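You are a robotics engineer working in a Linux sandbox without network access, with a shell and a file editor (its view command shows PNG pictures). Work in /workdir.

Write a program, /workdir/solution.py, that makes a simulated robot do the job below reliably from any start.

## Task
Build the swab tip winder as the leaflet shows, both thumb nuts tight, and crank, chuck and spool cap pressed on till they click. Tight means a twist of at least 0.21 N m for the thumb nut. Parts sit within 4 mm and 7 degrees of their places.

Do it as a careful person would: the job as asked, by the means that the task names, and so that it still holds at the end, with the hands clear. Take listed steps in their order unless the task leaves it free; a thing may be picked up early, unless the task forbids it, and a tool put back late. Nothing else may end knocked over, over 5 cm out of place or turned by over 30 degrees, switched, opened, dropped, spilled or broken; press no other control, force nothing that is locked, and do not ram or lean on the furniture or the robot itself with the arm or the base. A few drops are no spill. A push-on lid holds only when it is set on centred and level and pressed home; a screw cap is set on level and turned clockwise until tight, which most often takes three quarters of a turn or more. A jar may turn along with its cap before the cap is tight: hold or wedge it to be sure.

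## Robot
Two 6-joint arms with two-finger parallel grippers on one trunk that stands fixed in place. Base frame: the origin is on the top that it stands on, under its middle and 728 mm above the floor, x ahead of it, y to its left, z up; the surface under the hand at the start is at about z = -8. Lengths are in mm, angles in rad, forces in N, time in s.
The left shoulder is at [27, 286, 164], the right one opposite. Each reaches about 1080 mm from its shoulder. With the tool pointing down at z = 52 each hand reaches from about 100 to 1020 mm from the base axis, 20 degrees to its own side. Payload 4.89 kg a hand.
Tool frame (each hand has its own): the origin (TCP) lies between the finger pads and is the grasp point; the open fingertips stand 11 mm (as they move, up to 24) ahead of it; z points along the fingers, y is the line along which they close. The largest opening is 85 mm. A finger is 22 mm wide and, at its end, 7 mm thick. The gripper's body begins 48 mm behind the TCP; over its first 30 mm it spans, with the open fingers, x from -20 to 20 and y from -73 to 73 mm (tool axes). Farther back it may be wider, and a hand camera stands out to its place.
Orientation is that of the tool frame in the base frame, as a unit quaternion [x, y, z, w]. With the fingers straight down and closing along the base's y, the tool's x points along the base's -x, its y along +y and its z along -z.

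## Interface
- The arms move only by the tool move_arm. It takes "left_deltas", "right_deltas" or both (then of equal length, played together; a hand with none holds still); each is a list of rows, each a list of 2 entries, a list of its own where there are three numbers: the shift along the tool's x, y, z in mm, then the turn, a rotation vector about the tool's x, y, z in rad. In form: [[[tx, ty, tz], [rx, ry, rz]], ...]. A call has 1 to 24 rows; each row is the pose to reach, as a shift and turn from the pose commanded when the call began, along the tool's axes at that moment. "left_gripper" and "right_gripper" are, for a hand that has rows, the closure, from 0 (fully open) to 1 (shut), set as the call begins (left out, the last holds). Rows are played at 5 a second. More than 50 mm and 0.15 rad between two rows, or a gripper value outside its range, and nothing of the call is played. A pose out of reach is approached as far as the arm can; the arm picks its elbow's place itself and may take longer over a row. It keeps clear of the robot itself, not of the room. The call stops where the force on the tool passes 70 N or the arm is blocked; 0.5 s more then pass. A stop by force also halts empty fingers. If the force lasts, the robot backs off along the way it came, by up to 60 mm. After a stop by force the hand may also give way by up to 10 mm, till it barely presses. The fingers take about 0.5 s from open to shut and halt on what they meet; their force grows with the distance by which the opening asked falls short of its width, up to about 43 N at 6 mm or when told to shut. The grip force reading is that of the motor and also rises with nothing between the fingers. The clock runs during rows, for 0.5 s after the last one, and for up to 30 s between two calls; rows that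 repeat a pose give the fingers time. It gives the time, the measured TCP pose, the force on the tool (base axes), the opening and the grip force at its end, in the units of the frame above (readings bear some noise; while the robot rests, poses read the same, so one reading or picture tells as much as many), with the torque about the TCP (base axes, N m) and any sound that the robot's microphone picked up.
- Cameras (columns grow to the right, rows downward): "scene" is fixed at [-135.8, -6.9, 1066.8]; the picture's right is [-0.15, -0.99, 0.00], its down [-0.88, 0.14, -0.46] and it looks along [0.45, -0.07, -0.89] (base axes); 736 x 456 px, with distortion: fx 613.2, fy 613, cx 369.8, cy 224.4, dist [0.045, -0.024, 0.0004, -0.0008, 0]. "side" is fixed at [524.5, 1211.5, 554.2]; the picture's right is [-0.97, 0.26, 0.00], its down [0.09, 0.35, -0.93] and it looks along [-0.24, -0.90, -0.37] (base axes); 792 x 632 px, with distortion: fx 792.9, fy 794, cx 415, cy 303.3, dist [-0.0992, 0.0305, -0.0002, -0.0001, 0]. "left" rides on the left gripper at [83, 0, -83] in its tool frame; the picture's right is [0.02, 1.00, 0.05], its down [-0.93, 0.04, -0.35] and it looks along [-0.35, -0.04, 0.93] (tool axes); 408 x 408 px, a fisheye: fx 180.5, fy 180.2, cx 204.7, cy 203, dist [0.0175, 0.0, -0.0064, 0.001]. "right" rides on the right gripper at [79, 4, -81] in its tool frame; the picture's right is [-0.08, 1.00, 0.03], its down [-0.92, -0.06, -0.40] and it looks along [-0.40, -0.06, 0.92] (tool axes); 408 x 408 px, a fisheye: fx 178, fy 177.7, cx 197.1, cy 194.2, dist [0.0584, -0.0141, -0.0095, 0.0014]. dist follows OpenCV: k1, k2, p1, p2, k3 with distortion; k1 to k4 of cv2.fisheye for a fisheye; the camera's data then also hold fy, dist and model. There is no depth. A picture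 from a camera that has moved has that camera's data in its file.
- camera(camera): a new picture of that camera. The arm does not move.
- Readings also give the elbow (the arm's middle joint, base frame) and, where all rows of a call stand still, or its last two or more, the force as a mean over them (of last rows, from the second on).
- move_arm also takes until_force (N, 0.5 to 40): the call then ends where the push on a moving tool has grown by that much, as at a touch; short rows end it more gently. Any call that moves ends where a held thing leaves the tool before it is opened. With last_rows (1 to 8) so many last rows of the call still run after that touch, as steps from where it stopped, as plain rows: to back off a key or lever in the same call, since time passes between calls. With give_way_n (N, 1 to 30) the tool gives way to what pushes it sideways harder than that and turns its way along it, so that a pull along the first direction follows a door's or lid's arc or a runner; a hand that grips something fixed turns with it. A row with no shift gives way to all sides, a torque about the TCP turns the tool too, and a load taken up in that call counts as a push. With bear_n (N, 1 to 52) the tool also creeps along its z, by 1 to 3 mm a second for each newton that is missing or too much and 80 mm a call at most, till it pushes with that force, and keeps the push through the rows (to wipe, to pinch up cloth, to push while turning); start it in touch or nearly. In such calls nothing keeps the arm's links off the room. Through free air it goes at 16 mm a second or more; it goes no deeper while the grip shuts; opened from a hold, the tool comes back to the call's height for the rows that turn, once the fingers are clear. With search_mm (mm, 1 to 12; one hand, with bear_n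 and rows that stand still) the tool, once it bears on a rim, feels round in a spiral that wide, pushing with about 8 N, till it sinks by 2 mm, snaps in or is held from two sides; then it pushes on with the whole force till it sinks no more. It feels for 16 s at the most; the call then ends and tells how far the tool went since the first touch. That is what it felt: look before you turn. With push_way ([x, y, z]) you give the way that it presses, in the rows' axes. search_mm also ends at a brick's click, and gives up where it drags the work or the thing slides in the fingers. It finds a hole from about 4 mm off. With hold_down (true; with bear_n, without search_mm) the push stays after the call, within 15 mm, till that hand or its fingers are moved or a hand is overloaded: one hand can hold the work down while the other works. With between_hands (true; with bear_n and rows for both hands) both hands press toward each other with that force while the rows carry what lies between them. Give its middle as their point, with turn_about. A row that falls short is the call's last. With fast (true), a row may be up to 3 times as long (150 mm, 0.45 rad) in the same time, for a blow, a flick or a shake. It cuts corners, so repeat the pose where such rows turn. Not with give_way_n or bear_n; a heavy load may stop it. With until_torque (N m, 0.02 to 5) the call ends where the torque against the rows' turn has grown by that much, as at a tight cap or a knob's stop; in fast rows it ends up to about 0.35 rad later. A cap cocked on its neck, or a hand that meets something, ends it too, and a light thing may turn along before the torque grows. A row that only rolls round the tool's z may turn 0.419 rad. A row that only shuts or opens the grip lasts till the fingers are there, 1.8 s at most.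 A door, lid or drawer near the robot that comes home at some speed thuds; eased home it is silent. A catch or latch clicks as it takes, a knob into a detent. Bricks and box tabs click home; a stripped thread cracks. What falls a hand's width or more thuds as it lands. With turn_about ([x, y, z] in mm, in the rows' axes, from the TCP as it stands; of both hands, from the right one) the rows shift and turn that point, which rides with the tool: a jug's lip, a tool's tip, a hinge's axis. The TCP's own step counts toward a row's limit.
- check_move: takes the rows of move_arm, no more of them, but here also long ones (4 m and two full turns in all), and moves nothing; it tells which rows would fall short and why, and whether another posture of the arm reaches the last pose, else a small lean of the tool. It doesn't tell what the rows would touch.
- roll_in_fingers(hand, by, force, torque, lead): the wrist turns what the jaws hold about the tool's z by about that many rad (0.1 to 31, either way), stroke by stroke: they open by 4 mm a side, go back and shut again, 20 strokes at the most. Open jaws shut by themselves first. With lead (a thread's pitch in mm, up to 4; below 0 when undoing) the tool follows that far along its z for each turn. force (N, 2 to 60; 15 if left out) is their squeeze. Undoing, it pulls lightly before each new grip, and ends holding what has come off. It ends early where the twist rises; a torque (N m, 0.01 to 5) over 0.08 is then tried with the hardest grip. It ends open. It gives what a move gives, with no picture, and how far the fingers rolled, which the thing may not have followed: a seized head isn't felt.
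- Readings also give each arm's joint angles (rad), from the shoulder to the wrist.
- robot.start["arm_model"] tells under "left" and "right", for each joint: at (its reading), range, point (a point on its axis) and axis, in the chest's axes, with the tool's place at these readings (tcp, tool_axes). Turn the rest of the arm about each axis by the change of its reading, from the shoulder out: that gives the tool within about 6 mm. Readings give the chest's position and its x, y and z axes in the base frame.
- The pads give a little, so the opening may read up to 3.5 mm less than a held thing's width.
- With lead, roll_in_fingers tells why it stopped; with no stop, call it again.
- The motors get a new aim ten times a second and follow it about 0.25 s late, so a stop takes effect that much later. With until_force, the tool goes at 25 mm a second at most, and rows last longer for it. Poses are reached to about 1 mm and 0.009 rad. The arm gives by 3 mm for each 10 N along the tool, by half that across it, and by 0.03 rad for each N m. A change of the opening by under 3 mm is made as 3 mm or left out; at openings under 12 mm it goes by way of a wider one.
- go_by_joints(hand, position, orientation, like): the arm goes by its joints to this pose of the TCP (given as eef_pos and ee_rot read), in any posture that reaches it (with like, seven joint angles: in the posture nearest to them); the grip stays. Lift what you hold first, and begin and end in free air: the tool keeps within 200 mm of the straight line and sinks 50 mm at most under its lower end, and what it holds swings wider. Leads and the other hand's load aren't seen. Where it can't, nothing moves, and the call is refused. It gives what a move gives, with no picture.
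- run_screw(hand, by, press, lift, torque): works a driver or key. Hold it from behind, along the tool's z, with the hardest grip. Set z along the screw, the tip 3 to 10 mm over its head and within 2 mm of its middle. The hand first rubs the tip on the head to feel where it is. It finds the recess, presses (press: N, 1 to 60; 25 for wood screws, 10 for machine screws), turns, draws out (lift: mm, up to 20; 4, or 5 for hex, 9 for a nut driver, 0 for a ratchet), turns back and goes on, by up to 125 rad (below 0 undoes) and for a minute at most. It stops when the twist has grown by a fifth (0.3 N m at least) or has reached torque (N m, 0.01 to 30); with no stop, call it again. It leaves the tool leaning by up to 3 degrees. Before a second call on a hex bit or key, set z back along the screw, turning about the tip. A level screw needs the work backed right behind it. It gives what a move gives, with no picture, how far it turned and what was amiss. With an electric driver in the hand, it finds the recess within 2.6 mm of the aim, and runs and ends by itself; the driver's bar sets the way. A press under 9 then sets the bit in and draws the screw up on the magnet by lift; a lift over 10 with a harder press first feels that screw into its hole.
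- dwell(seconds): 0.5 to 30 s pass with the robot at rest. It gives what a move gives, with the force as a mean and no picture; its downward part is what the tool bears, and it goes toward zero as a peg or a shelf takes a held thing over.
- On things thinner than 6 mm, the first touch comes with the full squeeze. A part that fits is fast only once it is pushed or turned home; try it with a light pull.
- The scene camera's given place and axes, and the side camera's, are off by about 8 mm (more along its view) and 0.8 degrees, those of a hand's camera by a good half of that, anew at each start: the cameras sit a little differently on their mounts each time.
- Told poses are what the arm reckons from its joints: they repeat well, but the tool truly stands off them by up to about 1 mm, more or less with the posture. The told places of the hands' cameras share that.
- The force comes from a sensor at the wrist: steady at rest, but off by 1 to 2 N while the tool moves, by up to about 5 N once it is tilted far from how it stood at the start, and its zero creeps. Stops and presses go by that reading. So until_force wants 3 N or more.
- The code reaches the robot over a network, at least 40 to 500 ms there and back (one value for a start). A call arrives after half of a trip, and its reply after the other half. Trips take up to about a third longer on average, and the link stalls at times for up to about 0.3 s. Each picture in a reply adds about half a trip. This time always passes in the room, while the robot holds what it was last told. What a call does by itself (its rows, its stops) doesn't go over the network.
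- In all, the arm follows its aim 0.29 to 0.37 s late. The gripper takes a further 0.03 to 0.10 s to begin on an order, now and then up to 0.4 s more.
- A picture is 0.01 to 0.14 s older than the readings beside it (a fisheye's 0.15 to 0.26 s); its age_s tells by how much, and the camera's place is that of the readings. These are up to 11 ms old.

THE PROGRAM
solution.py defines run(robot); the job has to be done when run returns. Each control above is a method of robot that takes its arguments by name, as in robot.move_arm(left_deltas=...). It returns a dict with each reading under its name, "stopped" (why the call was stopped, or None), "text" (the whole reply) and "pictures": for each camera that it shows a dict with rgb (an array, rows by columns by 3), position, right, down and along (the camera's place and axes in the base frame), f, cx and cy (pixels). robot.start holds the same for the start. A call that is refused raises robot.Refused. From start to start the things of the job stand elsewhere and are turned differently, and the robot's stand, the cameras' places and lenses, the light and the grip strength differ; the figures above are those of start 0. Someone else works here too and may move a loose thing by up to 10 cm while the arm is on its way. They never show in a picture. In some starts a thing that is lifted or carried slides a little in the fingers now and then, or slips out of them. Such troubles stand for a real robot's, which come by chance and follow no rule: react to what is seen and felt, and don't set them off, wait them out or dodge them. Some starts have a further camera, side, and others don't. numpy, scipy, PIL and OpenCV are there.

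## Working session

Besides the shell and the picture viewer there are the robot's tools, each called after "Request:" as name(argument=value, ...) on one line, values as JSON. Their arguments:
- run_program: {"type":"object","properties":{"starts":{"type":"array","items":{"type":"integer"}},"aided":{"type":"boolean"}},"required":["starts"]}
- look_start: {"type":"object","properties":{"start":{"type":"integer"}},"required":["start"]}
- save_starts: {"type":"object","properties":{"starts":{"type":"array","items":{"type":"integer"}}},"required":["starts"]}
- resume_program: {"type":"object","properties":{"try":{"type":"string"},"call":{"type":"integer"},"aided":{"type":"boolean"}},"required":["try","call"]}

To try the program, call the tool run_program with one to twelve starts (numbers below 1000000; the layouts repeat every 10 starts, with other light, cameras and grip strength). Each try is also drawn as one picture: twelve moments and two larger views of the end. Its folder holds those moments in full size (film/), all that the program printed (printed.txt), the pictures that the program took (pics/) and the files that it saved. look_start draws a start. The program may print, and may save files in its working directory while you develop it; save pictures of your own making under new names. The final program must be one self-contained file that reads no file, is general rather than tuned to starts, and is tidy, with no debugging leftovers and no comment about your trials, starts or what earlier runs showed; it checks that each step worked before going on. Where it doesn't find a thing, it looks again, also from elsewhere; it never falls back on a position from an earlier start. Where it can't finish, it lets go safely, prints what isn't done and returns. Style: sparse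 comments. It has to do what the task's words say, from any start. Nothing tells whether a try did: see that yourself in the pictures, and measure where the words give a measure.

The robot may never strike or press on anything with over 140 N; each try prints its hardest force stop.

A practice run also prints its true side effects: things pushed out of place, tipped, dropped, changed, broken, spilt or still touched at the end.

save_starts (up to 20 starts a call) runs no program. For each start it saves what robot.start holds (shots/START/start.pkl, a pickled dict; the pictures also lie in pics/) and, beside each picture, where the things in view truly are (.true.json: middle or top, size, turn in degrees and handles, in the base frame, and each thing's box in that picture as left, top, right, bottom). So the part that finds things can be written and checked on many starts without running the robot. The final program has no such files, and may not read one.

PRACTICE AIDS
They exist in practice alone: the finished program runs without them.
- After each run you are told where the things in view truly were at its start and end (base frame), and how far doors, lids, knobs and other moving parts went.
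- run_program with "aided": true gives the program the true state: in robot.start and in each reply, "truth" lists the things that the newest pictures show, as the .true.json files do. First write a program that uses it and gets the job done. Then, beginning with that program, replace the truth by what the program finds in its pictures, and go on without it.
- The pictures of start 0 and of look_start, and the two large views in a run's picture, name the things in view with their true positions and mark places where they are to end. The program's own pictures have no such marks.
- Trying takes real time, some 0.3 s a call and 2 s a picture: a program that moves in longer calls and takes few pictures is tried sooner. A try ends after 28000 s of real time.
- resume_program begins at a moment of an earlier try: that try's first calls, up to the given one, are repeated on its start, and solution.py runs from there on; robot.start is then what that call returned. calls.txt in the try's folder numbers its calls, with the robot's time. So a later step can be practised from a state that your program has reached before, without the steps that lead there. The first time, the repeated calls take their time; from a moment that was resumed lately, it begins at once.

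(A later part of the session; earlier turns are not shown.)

```bash
cd /workdir/dev; cat src/f_*.py
```

```text
# ---------------------------------------------------------------- the bench

PARKS = [np.array([q0, q1, q2, q1 + q2, PI / 2, 0.0]) for q0, q1, q2 in
         ((0.1, -0.2, 1.5), (-0.15, -0.45, 1.7), (0.1, -0.3, 0.95), (-0.5, -0.4, 1.7), (0.7, -0.2, 0.55), (1.3, -0.08, 0.35),
          (-0.6, -0.2, 0.45), (1.9, -0.05, 0.3), (-1.2, -0.25, 0.4), (2.4, -0.05, 0.35))]

# Ways to look at a point: distance, elevation, lean of the tool.
CLOSE = ((135, 0.85, 0.6), (150, 1.15, 0.3), (170, 1.3, 0), (190, 1.75, -0.4))
HIGH = ((225, PI / 2, -0.2), (240, 1.25, 0), (270, 1.0, 0.2))
SURVEY = np.array([(0, 140), (140, 110), (270, 110), (400, 110), (400, -90), (270, -90), (140, -110), (0, -130),
                   (-140, -110), (-270, -90), (-400, -90), (-400, 110), (-270, 110), (-140, 110)])


def on_feet(points):
    return (np.abs(points[..., 0] - ARM_ROOT[0]) < 95) & (np.abs(np.abs(points[..., 1]) + ARM_ROOT[1]) < 95)


class Part:
    def __init__(self, kind, pose):
        self.kind, self.pose, self.seated = kind, pose, False


class Bench:
    """What is known of the plate, the board and the parts."""

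    def __init__(self, rig):
        self.rig, self.scale = rig, 1.0
        self.plates, self.parks, self.parts = {}, {}, []
        self.ground = Relief(np.full(Relief.SIZE, 85, np.float32))

    def spot_plate(self, view):
        """Finds the green plate in one picture; gives pose, scale and the share of its edges found."""
        grid = Relief.grid(22.0)
        pixels = view.project(grid)
        r, g, b = np.moveaxis(2 * np.log(sample(view.image, pixels) + 1), -1, 0)
        seen = sample(view.free, pixels) > 0.5
        green = g - 0.9 * r - 0.1 * b
        outlines = []
        for lead in (0.08, 0.13, 0.2, 0.3, 0.42):
            mask = ndimage.binary_opening(seen & (green > np.median(green[seen]) + lead), iterations=3)
            outlines += cv2.findContours(mask.astype(np.uint8), cv2.RETR_EXTERNAL, cv2.CHAIN_APPROX_NONE)[0]
        best = None, 1.0, 0.0
        for outline in outlines:
            centre, size, turn = cv2.minAreaRect(grid[outline[:, 0, 1], outline[:, 0, 0], :2].astype(np.float32))
            if 180 < max(size) < 290 and 90 < min(size) < 175:
                for flip in (0, PI):
                    T = pose((*centre, 22), (0, 0, np.radians(turn) + (size[1] > size[0]) * PI / 2 + flip))
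                    found = fit_edges([view], PLATE, T, max(size) / 243, (9, 9, 0, 0, 0, 0.1, 0.06))
                    best = max(best, found, key=lambda f: f[2])
        return best

    def find_plate(self):
        rig = self.rig
        for hand in HANDS:
            rig.line(hand, raised(rig.tool(hand), max(0, 340 - rig.tool(hand)[2, 3])), hold=0)
            rig.line(hand, downward(MIRROR[hand] * (340, -270, 340), 0))
        for hand, x, y in (("left", 320, 60), ("right", 320, -60), ("left", 380, 130), ("right", 380, -130), ("left", 250, 0)):
            home = rig.tool(hand)
            rig.line(hand, downward((x, y, 220), 0), hold=2)
            T, self.scale, share = self.spot_plate(rig.look(hand))
            if share > 0.5:
                rig.bench = T
                self.parks = {h: [q for q in PARKS if rig.arm_gap(h, q)[0] > 3] for h in HANDS}
                return
            rig.line(hand, home)
        raise Failed("the winder's base was not found")

    def elbow_room(self, hand, poses, width=85.0):
        """The arm's clearance at each pose with the other arm at its best parking place; below 0 where out of reach."""
        Q = joints_for(hand, poses)
        room = np.full(len(Q), -1.0)
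        todo = np.flatnonzero(~np.isnan(Q[:, 0]))
        alone = room.copy()
        if len(todo):
            limits = 200 * np.minimum(Q[todo] - JOINT_LOW, JOINT_HIGH - Q[todo]).min(1)
            alone[todo] = np.minimum(self.rig.arm_gap(hand, Q[todo], None, width), limits)
        for k, park in enumerate(self.parks[OTHER[hand]]):
            cap = 60 if k == 0 else 40 - 2 * k
            todo = todo[room[todo] < np.minimum(alone[todo], cap)]
            if len(todo):
                gaps = ball_gap(np.concatenate(arm_balls(hand, Q[todo], width), 1), self.rig.balls(OTHER[hand], park))
                room[todo] = np.maximum(room[todo], np.minimum(np.minimum(gaps, alone[todo]), cap))
        return room

    def make_way(self, hand, poses):
        """Parks the other arm so that this one can take all the poses and rise from them."""
        rig, other = self.rig, OTHER[hand]
        Q = joints_for(hand, np.concatenate([raised(np.array(poses), dz) for dz in (0, 40, 80)]))
        Q, now = np.vstack([Q[~np.isnan(Q[:, 0])], rig.joints(hand)]), rig.joints(other)
        balls = np.concatenate(arm_balls(hand, Q), 1)
        for park in sorted(self.parks[other], key=lambda q: 4 * np.abs(q - now).max() - min(50, ball_gap(balls, rig.balls(other, q)).min())):
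            try:
                if np.abs(park - now).max() > 0.05:
                    rig.travel(other, tool_pose(other, park), self.relief())
                return
            except Failed:
                now = rig.joints(other)

    def aim(self, hand, target, distance, yaw, elevation, lean):
        """Tool pose that has the camera look along yaw at the target."""
        eye = target + distance * (np.sin(elevation) * EZ - np.cos(elevation) * level(yaw))
        return downward(eye, yaw, lean) @ pose(-self.rig.mounts[hand].told[:3, 3])

    def calibrate(self, hand):
        """Measures the plate and the hand camera's true place together, from all round the plate."""
        rig, views = self.rig, []
        middle = rig.bench[:3, 3]
        outward = heading(middle - ARM_ROOT * MIRROR[hand])
        for turn, distance, elevation, lean in ((-2.3, 200, 1.45, 0), (-1.5, 215, 1.75, -0.3), (-0.9, 165, 1.05, 0.55),
                                                (0, 150, 1.3, 0.55), (0, 190, 1.5, 0), (0.9, 165, 1.05, 0.55),
                                                (1.5, 190, 1.45, 0), (2.3, 200, 1.2, 0.25)):
            T = self.aim(hand, middle, distance, outward - turn * MIRROR[hand][1], elevation, lean)
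            T = raised(T, max(0, 15 - self.ground.gap(apply(T, hand_points(85)))))
            if self.elbow_room(hand, [T])[0] > 8:
                self.make_way(hand, [T])
                rig.travel(hand, T, self.ground)
                views.append(rig.look(hand))
        T, scale, _ = fit_edges(views, PLATE, rig.bench, self.scale, (9, 9, 12, 0, 0, 0.1, 0.06), (12, 9, 6), rig.mounts[hand])
        T, scale, share = fit_edges(views, PLATE, T, scale, (9, 9, 12, 0.01, 0.01, 0.1, 0.06), (4, 3, 2, 1.5, 1.5), rig.mounts[hand])
        if share < 0.5:
            raise Failed(f"the {hand} camera could not be calibrated on the base")
        self.plates[hand], self.scale, rig.bench = T, scale, T
        return views, share

    def learn_tints(self, views):
        grid = Relief.grid(self.ground.heights)[::3, ::3].reshape(-1, 3)
        grid = grid[self.in_reach(grid)]
        tints = []
        for height in (self.board, self.table):
            points = grid[np.abs(grid[:, 2] - height) < 1]
            pixels = [view.project(points[norm(points - view.eye) < 400]) for view in views]
            seen = np.concatenate([sample(v.image, p)[sample(v.free, p) > 0.99] for v, p in zip(views, pixels)])
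            unclipped = chroma(seen[seen.max(1) <= np.quantile(seen.max(1), 0.6)])
            tints.append(complex(np.median(unclipped.real), np.median(unclipped.imag)))
        views[0].mount.board, views[0].mount.table = tints

    def in_reach(self, points):
        """Whether points lie on the stretch of table where parts are looked for."""
        x, y, _ = np.moveaxis(apply(inv(self.rig.bench), points), -1, 0)
        robot = (norm(points[..., :2]) < 66) | on_feet(points)
        return (np.abs(x) < 560) & (y > -300) & (y < np.where(x > 110, 225, 260)) & ~robot

    def lay_ground(self):
        M = scaled(self.rig.bench, self.scale)
        grid = Relief.grid(M[2, 3])
        local = apply(inv(M), grid)[..., :2]
        self.table, self.board = M[2, 3] + self.scale * BOARD_LOW[2], M[2, 3] + self.scale * BOARD_HIGH[2]
        heights = np.where(np.all((local > BOARD_LOW[:2]) & (local < BOARD_HIGH[:2]), -1), self.board, self.table)
        heights = np.where(on_feet(grid), np.maximum(heights, 0), heights)
        self.floor = Relief(heights.astype(np.float32)).plus([apply(M, PLATE.hull)])
        self.ground = self.floor.plus([apply(M, POSTS.hull), apply(M, HOLDERS.hull)])

    def cloud(self, part):
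        return apply(scaled(part.pose, self.scale), part.kind.shape.hull)

    def middle(self, part):
        return apply(part.pose, self.scale * part.kind.shape.middle)

    def speckle(self, parts):
        """Points all over these parts, and their colours."""
        return (np.concatenate([np.zeros((0, 3))] + [apply(p.pose, self.scale * p.kind.shape.points) for p in parts]),
                np.concatenate([np.zeros(0, str)] + [p.kind.shape.colours for p in parts]))

    def relief(self, without=None):
        return self.ground.plus([self.cloud(p) for p in self.parts if p is not without])

    def stances(self, hand, target, styles, relief):
        """Tool poses from which the camera can look at the target, the lines of sight and the arm's clearance."""
        poses = np.array([self.aim(hand, target, distance, yaw, elevation, lean)
                          for distance, elevation, lean in styles for yaw in np.arange(20) * PI / 10])
        poses[:, 2, 3] += np.maximum(0, 15 - relief.gap(apply(poses, hand_points(85)), 16))
        room = self.elbow_room(hand, poses)
        sights = apply(poses, self.rig.mounts[hand].told[None, :3, 3])[:, 0] - target
        fine = (room > 8) & (ball_gap(beads(target + 0.2 * sights, target + sights, 8, 8), TRUNK) > 0)
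        return poses[fine], sights[fine], room[fine]

    def handiest(self, target, styles=CLOSE):
        return max(HANDS, key=lambda hand: min(self.stances(hand, target, styles, self.ground)[2].sum() / len(styles), 400)
                   - 0.1 * norm(target - ARM_ROOT * MIRROR[hand]))

    def shoot(self, hand, T, relief):
        """A list with the picture from that pose, empty if the hand cannot get there."""
        try:
            self.make_way(hand, [T])
            self.rig.travel(hand, T, relief, width=85)
        except Failed:
            return []
        return [self.rig.look(hand)]

    def overlook(self, targets):
        """Pictures from high over each target, whatever may stand there."""
        rig, views = self.rig, []
        roof = Relief(np.maximum(self.relief().heights, np.float32(self.board + 85)))
        hands = [self.handiest(target, HIGH[:2]) for target in targets]
        for hand, target in sorted(zip(hands, targets), key=lambda pair: pair[0] != hands[0]):
            poses, sights, room = self.stances(hand, target, HIGH, roof)
            effort = np.abs(joints_for(hand, poses) - rig.joints(hand)).max(1)
            for k in np.argsort(0.5 * effort + norm(sights) / 20 - room / 60)[:1]:
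                views += self.shoot(hand, poses[k], roof)
        return views

    def close_ups(self, hand, target, count, taken=(EZ,)):
        """Pictures of the target from directions as far apart, and from those taken, as the arm allows."""
        relief, taken, chosen = self.relief(), list(taken), []
        poses, sights, room = self.stances(hand, target, CLOSE, relief)
        blocked = relief.gap(target + unit(sights)[:, None] * np.arange(40, 120, 4)[:, None], 6) < 0
        for _ in range(min(count, len(poses))):
            k = np.argmax(np.minimum(cdist(unit(sights), unit(taken)).min(1), 0.9) - norm(sights) / 250 + room / 300 - blocked / 2)
            chosen.append(poses[k])
            taken.append(sights[k])
        chosen.sort(key=lambda T: np.abs(joints_for(hand, T) - self.rig.joints(hand)).max())
        return [view for T in chosen for view in self.shoot(hand, T, relief)]

    def survey(self, scatter=0.0):
        spots = np.column_stack([SURVEY + scatter * self.rig.random.normal(size=SURVEY.shape), np.full(len(SURVEY), BOARD_HIGH[2])])
        return self.overlook(apply(self.rig.bench, spots))
```

```bash
cd /workdir/dev; cat src/g_*.py src/h_*.py
```

```text
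# ---------------------------------------------------------------- finding parts

DOT = 1.5


def resting(kind, scale, up, yaw, point):
    """Pose of a part that lies with this direction up and its middle over the point of a level surface."""
    T = pose(turn=(0, 0, yaw)) @ inv(frame((0, 0, 0), np.cross(EY, up) + 1e-6 * EX, up))
    middle, foot = apply(T, scale * kind.shape.middle), apply(T, scale * kind.shape.hull)[:, 2].min()
    return pose(np.asarray(point) - (middle[0], middle[1], foot)) @ T


@lru_cache(maxsize=None)
def attitudes(kind):
    """Rotations in which a loose part is likely to be met."""
    found = []
    propped = tilts(28, 58) if kind.is_round else [unit((x, side, z)) for side in (-1, 1) for x, z in ((0.3, 0.35), (-0.6, -0.3))]
    for up in kind.rests + (propped if kind.tones else []):
        sweep = 2 * PI * kind.shape.size * (abs(up[0]) if kind.is_round else 1)
        yaws = 2 * PI * spread(1 + int(sweep / (8 if kind.tones else 5)))
        yaws = yaws[yaws < PI] if kind.ends_alike and (abs(up[2]) < 0.01 or not kind.is_round) else yaws
        found += [resting(kind, 1, up, yaw, (0, 0, 0))[:3, :3] for yaw in yaws]
    return found


@lru_cache(maxsize=2000)
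def aspect(shape, direction):
    """What shows of a shape from one side: edge points, tangents, weights; coloured points, their tones, weights."""
    eye = shape.middle + 220 * unit(direction)
    points, tangents, trust = shape.edges(eye)
    area = shape.areas * dot(shape.normals, unit(eye - shape.points))
    faces = np.flatnonzero((area > 0) & np.isin(shape.colours, TONES))
    shuffle = np.random.default_rng(0).permutation
    area *= max(1, len(faces) / 140) / (0.8 * shape.size)
    faces, lines = shuffle(faces)[:140], shuffle(len(points))[:110]
    faces = faces[~shape.hidden(shape.points[faces], eye)]
    return (points[lines], tangents[lines], trust[lines] * len(points) / len(lines),
            shape.points[faces], np.array([TONES.index(c) for c in shape.colours[faces]], int), area[faces])


def seen_from(shape, R, sight):
    return aspect(shape, tuple((7 * unit(sight @ R)).round()))


class Patch:
    """A picture redrawn on the level plane through a spot, as layers of colour and edge direction."""

    def __init__(self, view, spot, half):
        self.eye, self.spot, self.half = view.eye, spot, int(half / DOT)
        ticks = DOT * np.arange(-self.half, self.half + 1)
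        pixels = view.project(spot + ticks[:, None, None] * EX + ticks[:, None] * EY)
        down, across = np.gradient(blur(sample(view.image, pixels), 0.8), axis=(0, 1))
        edges = ((down + 1j * across) ** 2).sum(2)
        edges *= np.clip((np.sqrt(np.abs(edges)) - 1.5) / 7, 0, 1) / (np.abs(edges) + 1e-6)
        layers = np.dstack([sample(view.tones, pixels) / np.float32(100) - 1, edges.real, edges.imag])
        self.layers = np.ascontiguousarray(np.moveaxis(layers, 2, 0) * (sample(view.free, pixels) > 0.99))

    def flatten(self, points):
        rays = points - self.eye
        return (rays[..., :2] * ((self.spot[2] - self.eye[2]) / rays[..., 2:]) + (self.eye - self.spot)[:2]) / DOT

    def match(self, shape, R, scale, middles):
        """How well the turned shape agrees with the picture with its middle at each point of a grid."""
        centre = (middles[0, 0, 0] + middles[-1, -1, -1]) / 2
        lines, tangents, trust, faces, tones, areas = seen_from(shape, R, self.eye - centre)
        lines, ahead, faces = (self.flatten(centre + scale * (p - shape.middle) @ R.T) for p in (lines, lines + 0.3 * tangents, faces))
        normals = -trust * np.exp(2j * heading(ahead - lines))
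        shifts = self.flatten(middles) - self.flatten(centre)
        span = min(int(np.abs(shifts).max()) + 1, self.half - 1)
        windows = np.lib.stride_tricks.sliding_window_view(self.layers, (2 * span + 1,) * 2, (1, 2))
        rows, columns = np.clip(np.concatenate([faces, lines, lines]).round().astype(int) + self.half - span, 0, windows.shape[1] - 1).T
        layers = np.concatenate([tones, np.repeat([-2, -1], len(lines))])
        weights = np.concatenate([areas, normals.real, normals.imag]).astype(np.float32)
        return sample(np.einsum("n,nij->ij", weights, windows[layers, rows, columns]), shifts[..., ::-1] + span) - 0.2 * trust.sum()


def appraise(views, kind, T, scale):
    """The sum of the evidence for a part at this pose, and how surely it is there, from 0 to 1."""
    middle, own = apply(T, scale * kind.shape.middle), [TONES.index(tone) for tone in kind.tones]
    edges, colours, spill, shown = np.array([0, 3.0]), np.zeros((len(TONES), 2)), np.array([0, 1.0]), 0.0
    for view in views:
        points, tangents, trust = kind.shape.edges(apply(inv(scaled(T, scale)), view.eye))
        offset, weight, free = match_edges(view, apply(T, scale * points), tangents @ T[:3, :3].T, 2)[2:]
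        edges += trust @ (weight * np.exp(-offset ** 2)), trust @ free
        shown = max(shown, free.mean())
        if own:
            faces, tones, areas = seen_from(kind.shape, T[:3, :3], view.eye - middle)[3:]
            pixels = view.project(apply(T, scale * faces))
            areas = areas * (sample(view.free, pixels) > 0.99)
            np.add.at(colours, tones, np.column_stack([areas * sample(view.tones, pixels)[np.arange(len(tones)), tones] / 200, areas]))
            pixels = view.project(apply(frame(middle, (0.3, 0.5, 0), view.eye - middle), ring(kind.shape.size + 3, 0, 24)[0]))
            spill += sample(view.tones, pixels)[:, own[0]] / 200 @ sample(view.free, pixels), sample(view.free, pixels).sum()
    sure = 1.1 * edges[0] / edges[1]
    if own:
        shares = colours[own, 0] / (colours[own, 1] + 0.1)
        sure = np.sqrt(sure) * np.average(shares, weights=np.sqrt(colours[own, 1] + 1e-6)) * max(0, 1 - 1.3 * spill[0] / spill[1])
    return edges @ (1.5, -0.35) + colours.sum(0) @ (2, -1), sure * min(1, shown / 0.6)


def best_views(views, spot, count):
    """The pictures that show the spot closest and from the most different sides."""
    around, chosen = spot + ring(10, 0, 8)[0], []
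    sights = np.array([v.eye - spot for v in views]).reshape(-1, 3)
    worth = [sample(v.free, v.project(around)).mean() for v in views] * unit(sights)[:, 2] * (200 / norm(sights)) ** 1.5
    worth[worth < 0.12] = 0
    while len(chosen) < count and worth.any():
        k = worth.argmax()
        chosen.append(views[k])
        worth *= np.minimum(1, 0.3 + 1.5 * norm(unit(sights) - unit(sights[k])))
        worth[k] = 0
    return chosen


def settled(kind, T, scale):
    """The nearest pose in which the part could rest on a level surface."""
    up = T[2, :3]
    rests = np.array(kind.rests + [-r for r in kind.rests if kind.ends_alike])
    if kind.is_round:
        rests = np.abs(rests[:, :1]) * level(heading(up)) + rests * EZ
    rest = T[:3, :3] @ rests[np.argmax(rests @ up)]
    return turned(T, unit(np.cross(rest, EZ)) * angle(rest, EZ), apply(T, scale * kind.shape.middle))


class Scene:
    """The pictures of one spot, with the other parts blanked out, in which a part of one kind is sought."""

    def __init__(self, bench, views, kind, spot, part=None):
        self.bench, self.kind, self.spot, self.scale, self.relief = bench, kind, spot, bench.scale, bench.relief(part)
        others = [p for p in bench.parts if p is not part and norm(p.pose[:3, 3] - spot) < kind.shape.size + 170]
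        points, colours = bench.speckle(others)
        alike = np.isin(colours, kind.tones) | (not kind.tones)
        self.views = best_views([v.without(points[alike | (norm(points - v.eye) < norm(spot - v.eye))])
                                 for v in best_views(views, spot, 7)], spot, 5)

    def fit(self, T, at_rest):
        """Fits a pose to the edges, either as resting on the level or as propped up; gives pose, evidence and sureness."""
        kind, scale, floor = self.kind, self.scale, self.bench.floor
        T = settled(kind, T, scale) if at_rest else T
        cloud = apply(T, scale * kind.shape.hull)
        even, drop = self.relief.at(cloud, 4).max() < floor.at(cloud, -4).min() + 1.5, floor.gap(cloud, -4)
        if at_rest:
            T, slack = raised(T, -drop * (abs(drop) < 7)), (3, 3, 0.7 if even else 2, 0, 0, 0.15)
        else:
            slack = (3, 3, 3, 0.2, 0.2, 0.2)
        T = fit_edges(self.views, kind.shape, T, scale, slack, (4, 3, 2, 1.5))[0]
        cloud = apply(T, scale * kind.shape.hull)
        astray = max(0, -floor.gap(cloud, -4) - 1.5) + max(0, self.relief.gap(cloud, 4) - 1.5)
        odds = np.exp(-astray / 20) * (1 if at_rest else 0.7 if even else 0.88) * (1 if kind.ends_alike else 1 + 0.03 * T[2, 2])
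        evidence, sure = appraise(self.views, kind, T, scale)
        return T, evidence * odds, sure * np.exp(-astray / 20)

    def refit(self, *poses):
        return max((self.fit(T, at_rest) for T in poses for at_rest in (True, False)), key=lambda found: found[1])

    def search(self, leeway, *guesses):
        """The best fit among all the ways the part may lie with its middle that near the spot."""
        kind, shape, spot, scale = self.kind, self.kind.shape, self.spot, self.scale
        if not self.views:
            return None, 0.0, 0.0
        patches = [Patch(view, spot, 1.5 * shape.size + leeway + 30) for view in self.views[:4]]
        ticks = np.arange(-leeway, leeway + 1, 2.0)
        plane = spot * (1, 1, 0) + ticks[:, None, None] * EX + ticks[:, None] * EY
        low, high = self.bench.floor.at(plane, -16).min(), self.relief.at(plane, 80 if kind is BRIDGE else 16).max()
        feet = np.arange(np.clip(spot[2] - shape.size - 12, low, high), np.clip(spot[2] + 8, low, high) + 2, 3.0)

        def attempt(R):
            middles = plane + (feet - scale * ((shape.creases[:, 0] - shape.middle) @ R[2]).min())[:, None, None, None] * EZ
            scores = sum(patch.match(shape, R, scale, middles) for patch in patches)
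            T = np.eye(4)
            T[:3] = np.column_stack([R, middles.reshape(-1, 3)[scores.argmax()] - scale * R @ shape.middle])
            return T, scores.max()

        tried, leaders = sorted(map(attempt, attitudes(kind)), key=lambda found: -found[1]), []
        for T, score in tried:
            if len(leaders) < 4 and all(norm((T - L)[:3, 2 * kind.is_round:3].T).max() > 0.6 and score > 0.6 * tried[0][1] for L in leaders):
                for spin in np.geomspace(6, 1.5, 12 if leaders else 36) / shape.size:
                    nudge = pose(turn=spin * self.bench.rig.random.normal(size=3))[:3, :3]
                    T, score = max((T, score), attempt(nudge @ T[:3, :3]), key=lambda found: found[1])
                leaders.append(T)
        if kind is BRIDGE:
            leaders = [self.refit(*leaders)[0] @ pose(turn=(0, 0, a)) for a in (0, PI)]
        return self.refit(*leaders, next(T for T, _ in tried if T[2, 2] > 0.99), *guesses)


def colour_spots(bench, views):
    """For each tone, the places where the pictures agree on a blob of it, the strongest first."""
    plane = Relief.grid()[::2, ::2]
    inside, heights = bench.in_reach(plane), bench.table + np.arange(10, 95, 12)
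    blobs = []
    for z in heights:
        total, weights = np.zeros(inside.shape + (len(TONES),), np.float32), np.full(inside.shape + (1,), 0.05, np.float32)
        for view in views:
            near = inside & (norm((plane - view.eye)[..., :2]) < 1.25 * (view.eye[2] - z))
            if near.any():
                points = plane[near] + z * EZ
                pixels = view.project(points)
                weight = (sample(view.free, pixels) * (200 / norm(points - view.eye)) ** 3)[:, None]
                total[near] += weight * sample(view.tones, pixels) / 200
                weights[near] += weight
        blobs.append(blur((total / weights) ** 2, 1.4) - blur((total / weights) ** 2, 6))
    spots = {}
    for tone, volume in zip(TONES, np.moveaxis(np.array(blobs), 3, 0)):
        flat = volume.max(0)
        rows, columns = np.nonzero((flat == ndimage.maximum_filter(flat, 9)) & (flat > 0.03))
        found = plane[rows, columns] + heights[volume.argmax(0)[rows, columns], None] * EZ
        spots[tone] = found[np.argsort(-flat[rows, columns])]
    return spots


def hunt(bench, views, kind, spots, near, rivals):
    """Looks for one more part of this kind at the blobs of its colours; a colourless one is sought all round a point."""
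    if kind.tones:
        points, colours = bench.speckle(bench.parts)
        lists = [[s for s in spots[tone] if norm((points[colours == tone] - s) * (1, 1, 0.3)).min(initial=99) > 7][:6] for tone in kind.tones]
        places, leeway = [s for group in itertools.zip_longest(*lists) for s in group if s is not None], 30 if kind is RED else 24
    else:
        steps = sorted(itertools.product(range(-3, 4), range(-3, 4), [0]), key=norm)[1:37]
        places, leeway = near + 56.0 * np.array(steps), 32
        places[:, 2] = bench.floor.at(places) + 10
        places = [near, *places[bench.in_reach(places)]]
    best = None, 0.0
    for spot in places:
        T, evidence, sure = Scene(bench, views, kind, spot).search(leeway)
        sure -= 0.1 * sum(k is kind and norm(spot - p) < 30 for k, p in bench.phantoms)
        if sure > max(best[1], 0.33) and (sure > 0.68 or all(Scene(bench, views, k, spot).search(leeway)[1] < evidence for k in rivals)):
            best = T, sure
        if best[1] > (0.57 if kind.tones else 0.45):
            break
    return best


# ---------------------------------------------------------------- planning grips

FAR = 1e3
SLANTS = np.radians([0, 10, 20, 28, 35, 41, 48, 55, 62, 75, 90, 105, 118, 125, 132, 145, 160])
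STAGES = [(x, 125) for x in (-30, 40, -100, 110, -170)]


class Grip:
    """A way to hold a part: the tool's pose and the gripped stretch of axis in the part's frame."""

    def __init__(self, tool, width, line, slant, cost):
        self.tool, self.width, self.line, self.slant, self.cost = tool, width, line, slant, cost


def fouls(points, width):
    """Whether points of the held part, in the tool frame, are in the way of the fingers or the palm."""
    x, y, z = np.abs(points[:, 0]), np.abs(points[:, 1]) - width / 2, points[:, 2] - tip_reach(width)
    return np.any((x < 13) & (y > 1) & (y < 14 - z / 6) & (z < 1.5) | (x < 40) & (z < -41) & ((y > 1) | (z < -60)))


@lru_cache(maxsize=None)
def grips(kind, scale):
    found = []
    spins = {0} if kind.is_round else {*(np.arange(4) * PI / 4), *(heading(up) % PI for up in kind.rests)}
    spins |= {a + PI for a in spins if not kind.is_round}
    for rank, band in enumerate(kind.bands):
        half, low, high, x = scale * np.array(band)
        line = np.linspace((x, 0, low), (x, 0, high), 41)
        reach = tip_reach(2 * half)
        for spin, slant in itertools.product(spins, np.concatenate([SLANTS, [PI], -SLANTS[1:]])):
            corner = (half - 1.5 - 11 * abs(np.cos(slant))) / max(abs(np.sin(slant)), 0.01)
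            for depth in {min(corner, 8), 6 * abs(np.sin(slant))}:
                here = []
                for tip in np.arange(low - 20, high + 20, 2.0):
                    tool = downward((x, 0, tip), spin, slant) @ pose((0, 0, depth - reach))
                    across, _, along = apply(inv(tool), line).T
                    held = line[(np.abs(across) < 11) & (along < reach) & (along > reach - 37)]
                    cover = len(held) / len(line) * (high - low) / min(high - low, 20)
                    if cover > 0.4 and not fouls(apply(inv(tool), scale * kind.shape.hull), 2 * half):
                        here.append(Grip(tool, 2 * half, held[[0, -1]], abs(slant), 0.3 * rank + abs(1 - cover)
                                         + 0.01 * abs(tip - (low + high) / 2)))
                found += here[::1 + (abs(slant) > 0.01) * len(here) // 8]
    return found


def symmetries(kind, scale, flips=True):
    spins = [pose(turn=(0, 0, a)) for a in (np.arange(24) * PI / 12 if kind.is_round else [0])]
    flip = turned(np.eye(4), (PI, 0, 0), (0, 0, scale * kind.shape.middle[2]))
    return np.array(spins + [S @ flip for S in spins if kind.ends_alike and flips])


class Station:
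    """A pose of a part, and for each hand and grip the best tool pose there and its cost."""

    def __init__(self, bench, kind, T, relief, steepest=PI, flips=True):
        self.pose, every = T, grips(kind, bench.scale)
        self.costs, self.tools = np.full((2, len(every)), FAR), np.zeros((2, len(every), 4, 4))
        stances = T @ symmetries(kind, bench.scale, flips)
        owners, tools, costs = [], [], []
        for g, grip in enumerate(every):
            poses = stances @ grip.tool
            poses = poses[(poses[:, 2, 2] < -0.45) & (np.abs(poses[:, 2, 1]) < 0.45)]
            if grip.slant > steepest or not len(poses):
                continue
            tips, body = hand_outline(round(grip.width))
            tips, body = apply(poses, tips), apply(poses, body)
            near, wide, bulk = relief.gap(tips, 2), relief.gap(tips, 6), relief.gap(body, 6)
            cost = 0.1 * np.clip(3 - near, 0, 3) + 0.1 * np.clip(1 - wide, 0, 3) + 0.03 * np.clip(14 - bulk, 0, 14) \
                + 0.5 * (1 + poses[:, 2, 2]) + np.abs(poses[:, 2, 1])
            clear = (near > 1.0) & (bulk > 4)
            owners += [g] * clear.sum()
            tools += list(poses[clear])
            costs += list(cost[clear])
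        for h, hand in enumerate(HANDS if tools else ()):
            room = np.minimum(*(bench.elbow_room(hand, raised(np.array(tools), dz), 50.0) for dz in (0, 80)))
            total = np.where(room > 4, costs + 0.9 * (1 - room / 60) ** 2 + 1e-4 * norm(np.array(tools)[:, :3, 3] - ARM_ROOT * MIRROR[hand]), FAR)
            for g, tool, cost in zip(owners, tools, total):
                if cost < self.costs[h, g]:
                    self.costs[h, g], self.tools[h, g] = cost, tool


@lru_cache(maxsize=None)
def hand_outline(width):
    points = np.concatenate([hand_points(width), hand_points(min(85, width + 10))])
    low = points[:, 2] > -8
    return sparse(points[low], 2), sparse(points[~low], 9)


class Move:
    """One pick and place: to the seat if final, else to a spot where the part can be gripped better."""

    def __init__(self, hand, grip, pick, place, final):
        self.hand, self.grip, self.pick, self.place, self.final = hand, grip, pick, place, final


def plan(bench, part, seat, steepest):
    """The first move of the cheapest chain of moves that brings the part to its seat."""
    kind, scale, relief = part.kind, bench.scale, bench.relief(part)
    every = grips(kind, scale)
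    own = np.array([g.cost for g in every])
    stations = [Station(bench, kind, part.pose, relief), Station(bench, kind, seat, relief, steepest, False)]
    stations[1].costs += [2.0 * g.slant for g in every]
    if (stations[0].costs + stations[1].costs + own).min() > 1.9:
        spots = apply(scaled(bench.rig.bench, scale), [(x, y, BOARD_HIGH[2]) for x, y in STAGES])
        spot = max(spots, key=lambda p: sum(relief.gap(p[None], m) > -3 for m in (24, 36, 50)))
        for up in kind.rests:
            for yaw in np.arange(1 if kind.is_round and abs(up[2]) > 0.99 else 8) * PI / 4 + heading(bench.rig.bench[:3, 0]):
                T = resting(kind, scale, up, yaw, spot)
                if up[2] > min(part.pose[2, 2], 0.9) - 0.45 and relief.gap(apply(T, scale * kind.shape.hull), 6) > -3:
                    stations.append(Station(bench, kind, T, relief))
    costs = np.array([s.costs + own / 2 for s in stations]).reshape(len(stations), -1)
    hops = 1.2 + (costs[:, None] + costs[None]).min(-1)
    remaining = np.where(np.arange(len(stations)) == 1, 0, FAR)
    for _ in range(3):
        remaining = np.minimum(remaining, (hops + remaining).min(1))
    to = 1 + np.argmin((hops[0] + remaining)[1:])
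    if hops[0, to] + remaining[to] >= FAR:
        raise Failed(f"no way to take hold of the {kind.name}")
    h, g = divmod(np.argmin(costs[0] + costs[to]), len(every))
    return Move(HANDS[h], every[g], stations[0].tools[h, g], stations[to].tools[h, g], to == 1)
```

```bash
cd /workdir/dev; for f in dbg.py e6.py e8.py off.py sub.py g7.py t9.py t12.py; do echo "#### $f"; cat $f; done
```

```text
#### dbg.py

import pickle, time
_SHOTS = []
_call = Rig.call
WALL = {}; T0 = time.time()
def _logged(self, name, **a):
    t0 = time.time(); o = _call(self, name, **a); WALL[name] = WALL.get(name, 0) + np.array([1, time.time() - t0])
    self.ncall = getattr(self, 'ncall', 0) + 1
    extra = [l for l in o['text'].split('\n') if not l.startswith(('time_s', 'left_', 'right_', 'chest', 'left joints', 'right joints', 'every row', 'pictures', 'head pan', 'taken'))]
    if extra or o['stopped']: print(f"   #{self.ncall} t={self.now['time_s']} {name}", *(f'{k}={v:.3g}' for k, v in a.items() if isinstance(v, (int, float))), '|', ' | '.join(e.split('; the commanded')[0].replace('the force on the tool changed by as much as was asked', 'touch') for e in extra))
    if name == 'camera':
        h = a['camera']; p = dict(o['pictures'][h])
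        p.update(hand=h, truth=o.get('truth'), tag=f"#{self.ncall} " + getattr(self, 'tag', ''), now={k: v for k, v in self.now.items() if k.startswith(('left_', 'right_'))}, bench=self.bench)
        if h in HANDS: p.update(told=self.mounts[h].told, fix=self.mounts[h].fix)
        _SHOTS.append(p)
    return o
Rig.call = _logged
def dump(**extra):
    print('wall', round(time.time() - T0), 'cpu', round(time.process_time()), {k: v.round().tolist() for k, v in WALL.items()})
    pickle.dump(_SHOTS, open('shots.pkl', 'wb')); pickle.dump(extra, open('extra.pkl', 'wb'))
np.set_printoptions(precision=2, suppress=True, linewidth=160)
#### e6.py


def truth_parts(b, robot):
    K={k.name:k for k,*_ in STEPS}; things={}
    for tr in [robot.start['truth']]+[s['truth'] for s in _SHOTS]:
        for t in tr:
            if t['name'] in K: things[(t['name'],tuple(np.round(np.array(t['centre'])/10)))]=t
    for t in things.values():
        k=K[t['name']]; up=k.rests[-1] if k is CRANK else tilts(t['tilt'])[0]
        T=resting(k,b.scale,up,np.radians(t['yaw']),t['centre']); T=pose(t['centre']-apply(T,b.scale*k.shape.middle))@T
        b.parts.append(Part(k,T)); b.parts[-1].t=t

def true_of(rig,kind,near):
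    c=[t for t in _SHOTS[-1]['truth'] if t['name']==kind.name]
    if not c: return None
    t=min(c,key=lambda t:norm(t['centre']-near)); return t['centre'],t['tilt'],t['yaw'],t['foot_top_z']

def inspect(b,hand,part,first=None,search=False):
    rig=b.rig; kind=part.kind; views=[]; mid=apply(part.pose,b.scale*kind.shape.middle)
    P=b.viewpoints(hand,mid,3 if search else 2,first); b.make_way(hand,P)
    for T in P: rig.travel(hand,T,b.relief(),width=85); views.append(rig.look(hand))
    if search:
        C=[]
        for up in (kind.rests[-2:] if kind is CRANK and part.pose[2,2]<.5 else [part.pose[2,:3]]):
            for yaw in (np.arange(0,6.28,.26) if kind is not BRIDGE else heading(part.pose[:3,0])+np.array([0,PI])):
                T=resting(kind,b.scale,up,yaw,mid); T=pose(mid-apply(T,b.scale*kind.shape.middle))@T
                C.append(fit_edges(views,kind.shape,T,b.scale,(2,2,2,0,0,.2,0),(5,3,2)))
        part.pose=max(C,key=lambda c:c[2])[0]
    return views

def refit(b,part,views):
    up=part.pose[2,2]>.999; r=0 if up else .05
    part.pose,_,share=fit_edges(views,part.kind.shape,part.pose,b.scale,(3,3,3,r,r,0 if up and part.kind.is_round else .1,0))
    return share

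def run(robot):
    rig=Rig(robot); b=Bench(rig)
    try:
        b.find_plate()
        for h in HANDS: b.calibrate(h)
        b.lay_ground(); rig.call('camera',camera='scene'); truth_parts(b,robot); print(len(b.parts),b.scale,[b.plates[h][:3,3] for h in HANDS])
        s=b.scale; seen=set(); SIDE=s>.94
        for kind,seat,meet,fit in STEPS:
            part=[p for p in b.parts if p.kind is kind and not p.seated][0]; rig.tag=kind.name; print('==',kind.name,'#',rig.ncall,rig.now['time_s'])
            steep=0.01 if fit!='slide' else 1.0
            for n in range(5):
                try:
                    S=rig.bench@pose(s*np.array(seat),(0,0,PI*(kind is CRANK)))
                    if part.pose[2,2]<.999 or not kind.is_round:
                        mid=apply(part.pose,s*kind.shape.middle)
                        refit(b,part,inspect(b,'left' if mid[1]<0 and mid[0]<330 else 'right',part,search=True))
                    m=plan(b,part,S,steep); h=m.hand; G=inv(part.pose)@m.pick
                    views=inspect(b,h,part,raised(m.pick,30)); refit(b,part,views)
                    b.make_way(h,[m.pick,raised(m.pick,80),m.place])
                    rig.travel(h,raised(part.pose@G,30),b.relief(),width=m.grip.width+10); views.append(rig.look(h)); share=refit(b,part,views)
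                    P0=part.pose; part.pose=fit_edges(views[-1:],kind.shape,part.pose,s,(1,1,0,0,0,0,0),(2,1.5))[0]
                    mid=apply(part.pose,s*kind.shape.middle)
                    print(h,'slant',round(np.degrees(m.grip.slant)),'fit',mid,round(share,2),'last',(part.pose-P0)[:2,3],'true',true_of(rig,kind,mid))
                    pick=part.pose@G; rig.settle(h,raised(pick,30)); rig.line(h,pick,until_force=6); e=inv(pick)@rig.tool(h); rig.settle(h,pick)
                    rig.grip(h,0); e2=inv(pick)@rig.tool(h); print(' pick err',e[:3,3],np.degrees(rotvec(e)),e2[:3,3],'width',rig.now[h+'_grip_width'],round(m.grip.width,1),rig.now[h+'_gripper_force'],rig.force(h))
                    def inhand(H):
                        v=rig.look(h); T,_,sh=fit_edges([v],kind.shape,v.tool@H,s,(2,2,0,0,0,0 if kind.is_round else .03,0),(4,2.5,1.5),axes=v.tool[:3,:3]); D=inv(v.tool)@T
                        return v,(D-H)[:3,3],np.degrees(rotvec(D@inv(H))),round(sh,2)
                    H=inv(m.grip.tool); print(' held',*inhand(H)[1:])
                    load=apply(H,s*kind.shape.hull[::5]); rel=b.relief(part)
                    rig.line(h,raised(rig.tool(h),20),step=8,hold=0)
                    if SIDE and m.final and kind.name not in seen:
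                        seen.add(kind.name); o=OTHER[h]; sg=1 if h=='left' else -1
                        rig.travel(h,downward((370,40*sg,250),sg*PI/2-sg*.5),rel,load)
                        c=apply(rig.tool(h)@H,s*kind.shape.middle); rig.tag='side '+kind.name
                        for d,el in ((180,-.1),(135,-.5)):
                            rig.travel(o,b.aim(o,c,d,sg*(PI/2-.3),el,1.1),rel,width=85); rig.look(o); _SHOTS[-1]['part']=rig.tool(h)@H
                        rig.tag=kind.name; rig.travel(o,tool_pose(o,PARKS[0]),rel)
                    if not m.final:
                        rig.travel(h,raised(m.place,8),rel,load); print(' held',*inhand(H)[1:])
                        rig.line(h,raised(m.place,-3),step=1.5,until_force=3); print(' staged',(rig.tool(h)-m.place)[:3,3],rig.force(h))
                        rig.grip(h,m.grip.width+10); rig.line(h,raised(m.place,50)); rig.look(h); part.pose=m.place@H; mid=apply(part.pose,s*kind.shape.middle); print(' at',mid,true_of(rig,kind,mid))
                        continue
                    L=inv(rig.bench)@m.place; up=s*(meet-seat[2])
                    rig.travel(h,raised(b.plates[h]@L,up+4),rel,load); v,*r=inhand(H); print(' held',*r)
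                    P,_,sh=fit_edges([v],PLATE,b.plates[h],s,(2,2,0,0,0,0,0),(3,2,1.5)); print(' plate shift',(P-b.plates[h])[:3,3],round(sh,2))
                    goal=P@L; rig.settle(h,raised(goal,up+3)); f0=rig.force(h)
                    def st(w): print(' ',w,(rig.tool(h)-goal)[:3,3],rig.force(h)-f0,rig.now[h+'_moment'])
                    rig.line(h,raised(goal,-3),step=2.5,until_force=5); st('down')
                    if (rig.tool(h)-goal)[2,3]>2.5 and (fit=='slide' or (rig.tool(h)-goal)[2,3]>up-2):
                        rig.play(h,[rig.tool(h)]*3,bear_n=10,search_mm=3,push_way=(-rig.tool(h)[2,:3]).tolist()); st('search')
                    if fit=='screw':
                        for k in range(5):
                            o=rig.call('roll_in_fingers',hand=h,by=25,force=20,torque=.3,lead=1.5); st('roll'); rig.look(h); print(true_of(rig,kind,goal[:3,3]))
                            if 'twist' in o['text'] or 'tight' in o['text']: break
                    if fit=='click':
                        for F in (15,30,45): rig.play(h,[rig.tool(h)]*8,bear_n=F); st('press')
                    rig.grip(h,m.grip.width+10); rig.line(h,raised(goal,up+10)); rig.look(h)
                    part.pose=S; part.seated=True; mid=apply(S,s*kind.shape.middle); print(' seat',mid,true_of(rig,kind,mid)); break
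                except Failed as e:
                    print('failed',e); rig.line(h,raised(rig.tool(h),40),width=85); rig.look(h); t=[t for t in _SHOTS[-1]['truth'] if t['name']==kind.name]
                    if not t: raise
                    t=min(t,key=lambda t:norm(t['centre']-rig.tool(h)[:3,3])); print(t)
                    T=resting(kind,s,tilts(t['tilt'])[0],np.radians(t['yaw']),t['centre']); part.pose=pose(t['centre']-apply(T,s*kind.shape.middle))@T
    except Failed as e: print('FAILED',e)
    finally:
        dump(plates=b.plates,scale=b.scale,fix={h:rig.mounts[h].fix for h in HANDS})
#### e8.py

def run(robot):
    rig=Rig(robot); b=Bench(rig)
    try:
        b.find_plate()
        for h in HANDS:
            rig.tag='cal'
            v,share=b.calibrate(h); T=b.plates[h]
            print(h,len(v),round(share,2),T[:3,3],np.degrees(rotvec(T)),round(b.scale,4),rig.now['time_s'])
        b.lay_ground(); rig.tag='survey'
        print('survey',len(b.survey()),rig.now['time_s'])
        things={}; K={k.name:k for k,*_ in STEPS}
        for s in _SHOTS:
            for t in s['truth']:
                if t['name'] in K: things[(t['name'],tuple(np.round(np.array(t['centre'])/10)))]=t
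        for t in things.values():
            k=K[t['name']]; up=k.rests[-1] if k is CRANK else tilts(t['tilt'])[0]
            for yaw in ([np.radians(t['yaw'])] if t['tilt']<5 else np.arange(8)*PI/4):
                T=resting(k,b.scale,up,yaw,t['centre']); b.parts.append(Part(k,pose(t['centre']-apply(T,b.scale*k.shape.middle))@T))
        todo=sorted(((b.handiest(np.array(t['centre'])),t['centre'][1],i,t) for i,t in enumerate(things.values())))
        n=[]
        for h,_,_,t in todo:
            rig.tag=t['name']; n.append(len(b.close_ups(h,np.array(t['centre']),3 if t['tilt']>5 else 2)))
        print(n,rig.now['time_s'])
    except Failed as e: print('FAILED',e)
    finally:
        dump(plates=b.plates,scale=b.scale,fix={h:rig.mounts[h].fix for h in HANDS})
#### off.py
import glob,pickle,sys,time
for f in sorted(glob.glob('/workdir/dev/src/[a-z]_*.py')): exec(compile(open(f).read(),f,'exec'))
from mont import mont
np.set_printoptions(precision=2, suppress=True, linewidth=160)
class Fake:
    class Refused(Exception): pass
    def __init__(s,S): s.start=pickle.load(open('/workdir/shots/0/start.pkl','rb'))
    def camera(s,camera): return dict(s.cur['now'],pictures={camera:s.cur},text='',stopped=None)
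def load(run,sel=None):
    d=glob.glob(f'/workdir/runs/{run[0]:03d}_start{run[1]}' if isinstance(run,tuple) else f'/workdir/runs/{run:03d}_*')[0]
    S=pickle.load(open(d+'/shots.pkl','rb')); X=pickle.load(open(d+'/extra.pkl','rb'))
    fk=Fake(S); rig=Rig(fk); V=[]
    for h in HANDS:
        ss=[s for s in S if s['hand']==h]
        if ss: rig.mounts[h].told=ss[-1]['told']; rig.mounts[h].count=10**6; rig.mounts[h].fix=ss[-1]['fix']
    for k,s in enumerate(S):
        if s['hand'] not in HANDS or (sel and not sel(k,s)): continue
        fk.cur=s; v=rig.look(s['hand']); v.tag=s['tag']; v.truth=s['truth']; v.k=k; v.now=s['now']; V.append(v)
    rig.bench=S[-1]['bench']
    return rig,V,X
def crop(v,c,half,n=300,pts=None,gamma=.75,text=None):
    c=np.asarray(c,float); a=unit(c-v.eye); r=unit(np.cross(a,EZ)); d=np.cross(a,r)
    u,w=np.meshgrid(np.linspace(-half,half,n),np.linspace(-half,half,n))
    i=sample(v.rgb,v.project(c+u[...,None]*r+w[...,None]*d),cv2.INTER_CUBIC)
    i=(255*(i/255)**gamma).astype(np.uint8)
    if pts is not None and len(pts):
        fr=sample(v.free,v.project(pts))>.99
        q=pts-v.eye; q=q/(q@a)[:,None]*norm(c-v.eye)
        for x,y,f in zip((q@r/half+1)/2*(n-1),(q@d/half+1)/2*(n-1),fr): cv2.circle(i,(int(x*16),int(y*16)),11,(0,255,0) if f else (255,0,255),-1,cv2.LINE_AA,4)
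    if text: cv2.putText(i,text,(2,12),0,.42,(0,0,0),3); cv2.putText(i,text,(2,12),0,.42,(255,255,0))
    return i
def over(v,shape,T,s,n=300,text=None,half=None):
    M=scaled(T,s)
    return crop(v,apply(M,shape.middle),half or norm(shape.hull-shape.middle).max()+6,n,apply(M,shape.edges(apply(inv(M),v.eye))[0]),text=text)
def full(v,z=1.0,mask=True):
    i=v.rgb.copy()
    if mask: i[cv2.morphologyEx(v.free,cv2.MORPH_GRADIENT,np.ones((2,2)))>0]=(255,0,0)
    i=cv2.resize(i[::-1,::-1],None,fx=z,fy=z,interpolation=cv2.INTER_CUBIC if z>1 else cv2.INTER_AREA).copy(); cv2.putText(i,f'{v.k} {v.tag}',(2,12),0,.42,(255,255,0)); return i
import json
def truth_of(st):
    out={}
    for i in (st%10,st%10+10):
        for f in glob.glob(f'/workdir/shots/{i}/pics/*.true.json'):
            for t in json.load(open(f))['things']:
                if max(t.get('size',[999]))<215: out[(t['name'],tuple(t['centre']))]=t
    return list(out.values())

def bench_of(rig,X):
    b=Bench(rig); b.scale=X['scale']; b.plates=X['plates']; b.parks={h:[q for q in PARKS if rig.arm_gap(h,q)[0]>3] for h in HANDS}; b.lay_ground(); return b
SETS=[(8,k) for k in (1,7,8,9)]+[(12,k) for k in (0,3,4,5,6,10,12,13,15,16)]
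KN={k.name:k for k,*_ in STEPS}
def gt(run): return [Part(KN[n],T) for n,T in pickle.load(open(f'/workdir/dev/gt/{run[0]}_{run[1]}.pkl','rb'))]
def ready(run,sel=None):
    rig,V,X=load(run,sel); b=bench_of(rig,X)
    for h in HANDS: b.learn_tints([v for v in V if v.hand==h and v.k<17])
    return b,V
def err(b,p,T):
    k=p.kind; c=apply(p.pose,b.scale*k.shape.middle); a=np.degrees(angle(T[:3,2],p.pose[:3,2]))
    if k.ends_alike: a=min(a,180-a)
    if not k.is_round: a=max(a,np.degrees(angle(T[:3,0],p.pose[:3,0])))
    return norm(apply(T,b.scale*k.shape.middle)-c),a
def short(k): return {RED:'red',BLUE:'blue',IDLER:'idler'}.get(k,k.name.split()[-1])
#### sub.py
def sub(f,a,b,n=1):
    s=open(f).read(); assert s.count(a)>=1,(f,a); assert n==0 or s.count(a)==n,(f,a,s.count(a)); open(f,'w').write(s.replace(a,b))
#### g7.py
from off import *
ORDER=[SPOOL,CUP,IDLER,RED,BLUE,CRANK,CAP,NUT,NUT,CHUCK,BRIDGE,POST,SLEEVE,SLEEVE]
for run in SETS[int(sys.argv[1])::2]:
    b,A=ready(run); G=gt(run); t0=time.time(); V=[v for v in A if 0<v.k<17 or 'survey' in v.tag]
    S=colour_spots(b,V); rep=[]; M=scaled(b.rig.bench,b.scale)
    near=lambda k:apply(M,(-340,45,-7) if k is BRIDGE else (335,45,17))
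    def show(k,T,q):
        if T is None: return f'{short(k)} NONE'
        e=min(err(b,p,T) for p in G if p.kind is k); return f'{short(k)} {q*100:.0f}'+(f' !{e[0]:.0f},{e[1]:.0f}' if e[0]>2.5 or e[1]>8 else '')
    for k in ORDER:
        T,q=hunt(b,V,k,S,near(k)); rep.append(show(k,T,q))
        if T is not None: b.parts.append(Part(k,T))
    print(run,f'{time.time()-t0:.0f}s','; '.join(rep)); rep=[]
    for p in b.parts:
        k=p.kind; c=apply(p.pose,b.scale*k.shape.middle)
        W=[v for v in A if k.name in v.tag and any(u['name']==k.name and norm(u['centre']-c)<14 for u in v.truth)]
        T,_,q=Scene(b,W+V,k,c,p).search(14,p.pose); rep.append(show(k,T,q))
    print('     close:','; '.join(r for r in rep if '!' in r or 'NONE' in r or int(r.split()[1])<55))
    if len(sys.argv)>2: print('     false:','; '.join(f'{short(k)} {hunt(b,V,k,S,near(k))[1]*100:.0f}' for k in dict.fromkeys(ORDER) if k.tones or sys.argv[2]=='all'))
#### t9.py
from off import *
for run in [(8,1),(8,7),(8,8),(8,9),(12,0),(12,3),(12,4),(12,5),(12,6),(12,12)][int(sys.argv[1])::2]:
    b,A=ready(run); b.parts=gt(run); rep=[]; t0=time.time()
    for p in b.parts:
        if p.pose[2,2]<.99: p.pose=Scene(b,A[1:],p.kind,b.middle(p),p).search(14,p.pose)[0]
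    pickle.dump([(p.kind.name,p.pose) for p in b.parts],open(f'gt/{run[0]}_{run[1]}.pkl','wb'))
    for kind,seat,meet,fit in STEPS:
        p=[p for p in b.parts if p.kind is kind and not p.seated][0]; S=b.rig.bench@pose(b.scale*np.array(seat),(0,0,PI*(kind is CRANK))); r=short(kind)
        for _ in range(4):
            try: m=plan(b,p,S,0.01 if fit!='slide' else 1.0)
            except Failed as e: r+=' FAIL'; break
            r+=f" {m.hand[0]}{round(np.degrees(m.grip.slant))}/{b.elbow_room(m.hand,[m.pick],50)[0]:.0f}"
            p.pose=m.place@inv(m.grip.tool)
            if m.final: break
        p.pose=S; p.seated=True; rep.append(r)
    print(run,f'{time.time()-t0:.0f}s','; '.join(rep))
#### t12.py
from off import *
ims=[]
for run,kind in [((8,9),SLEEVE),((12,3),CHUCK),((12,5),CHUCK),((12,5),CRANK),((8,1),CHUCK),((12,4),CRANK)]:
    b,A=ready(run); G=gt(run); p=min((p for p in G if p.kind is kind),key=lambda p:abs(p.pose[2,2])); b.parts=[q for q in G if kind is SLEEVE or q.kind in (kind,CRANK,CAP)]
    S=Station(b,kind,p.pose,b.relief(p)); E=grips(kind,b.scale)
    print(run,short(kind),b.middle(p),'axis',p.pose[:3,2],[sorted({(round(E[g].width),round(np.degrees(E[g].slant))) for g in np.flatnonzero(S.costs[h]<FAR)}) for h in (0,1)])
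    ims+=[over(v,kind.shape,p.pose,b.scale,260,half=70) for v in best_views(A,b.middle(p),2)]
mont(ims,6)
```

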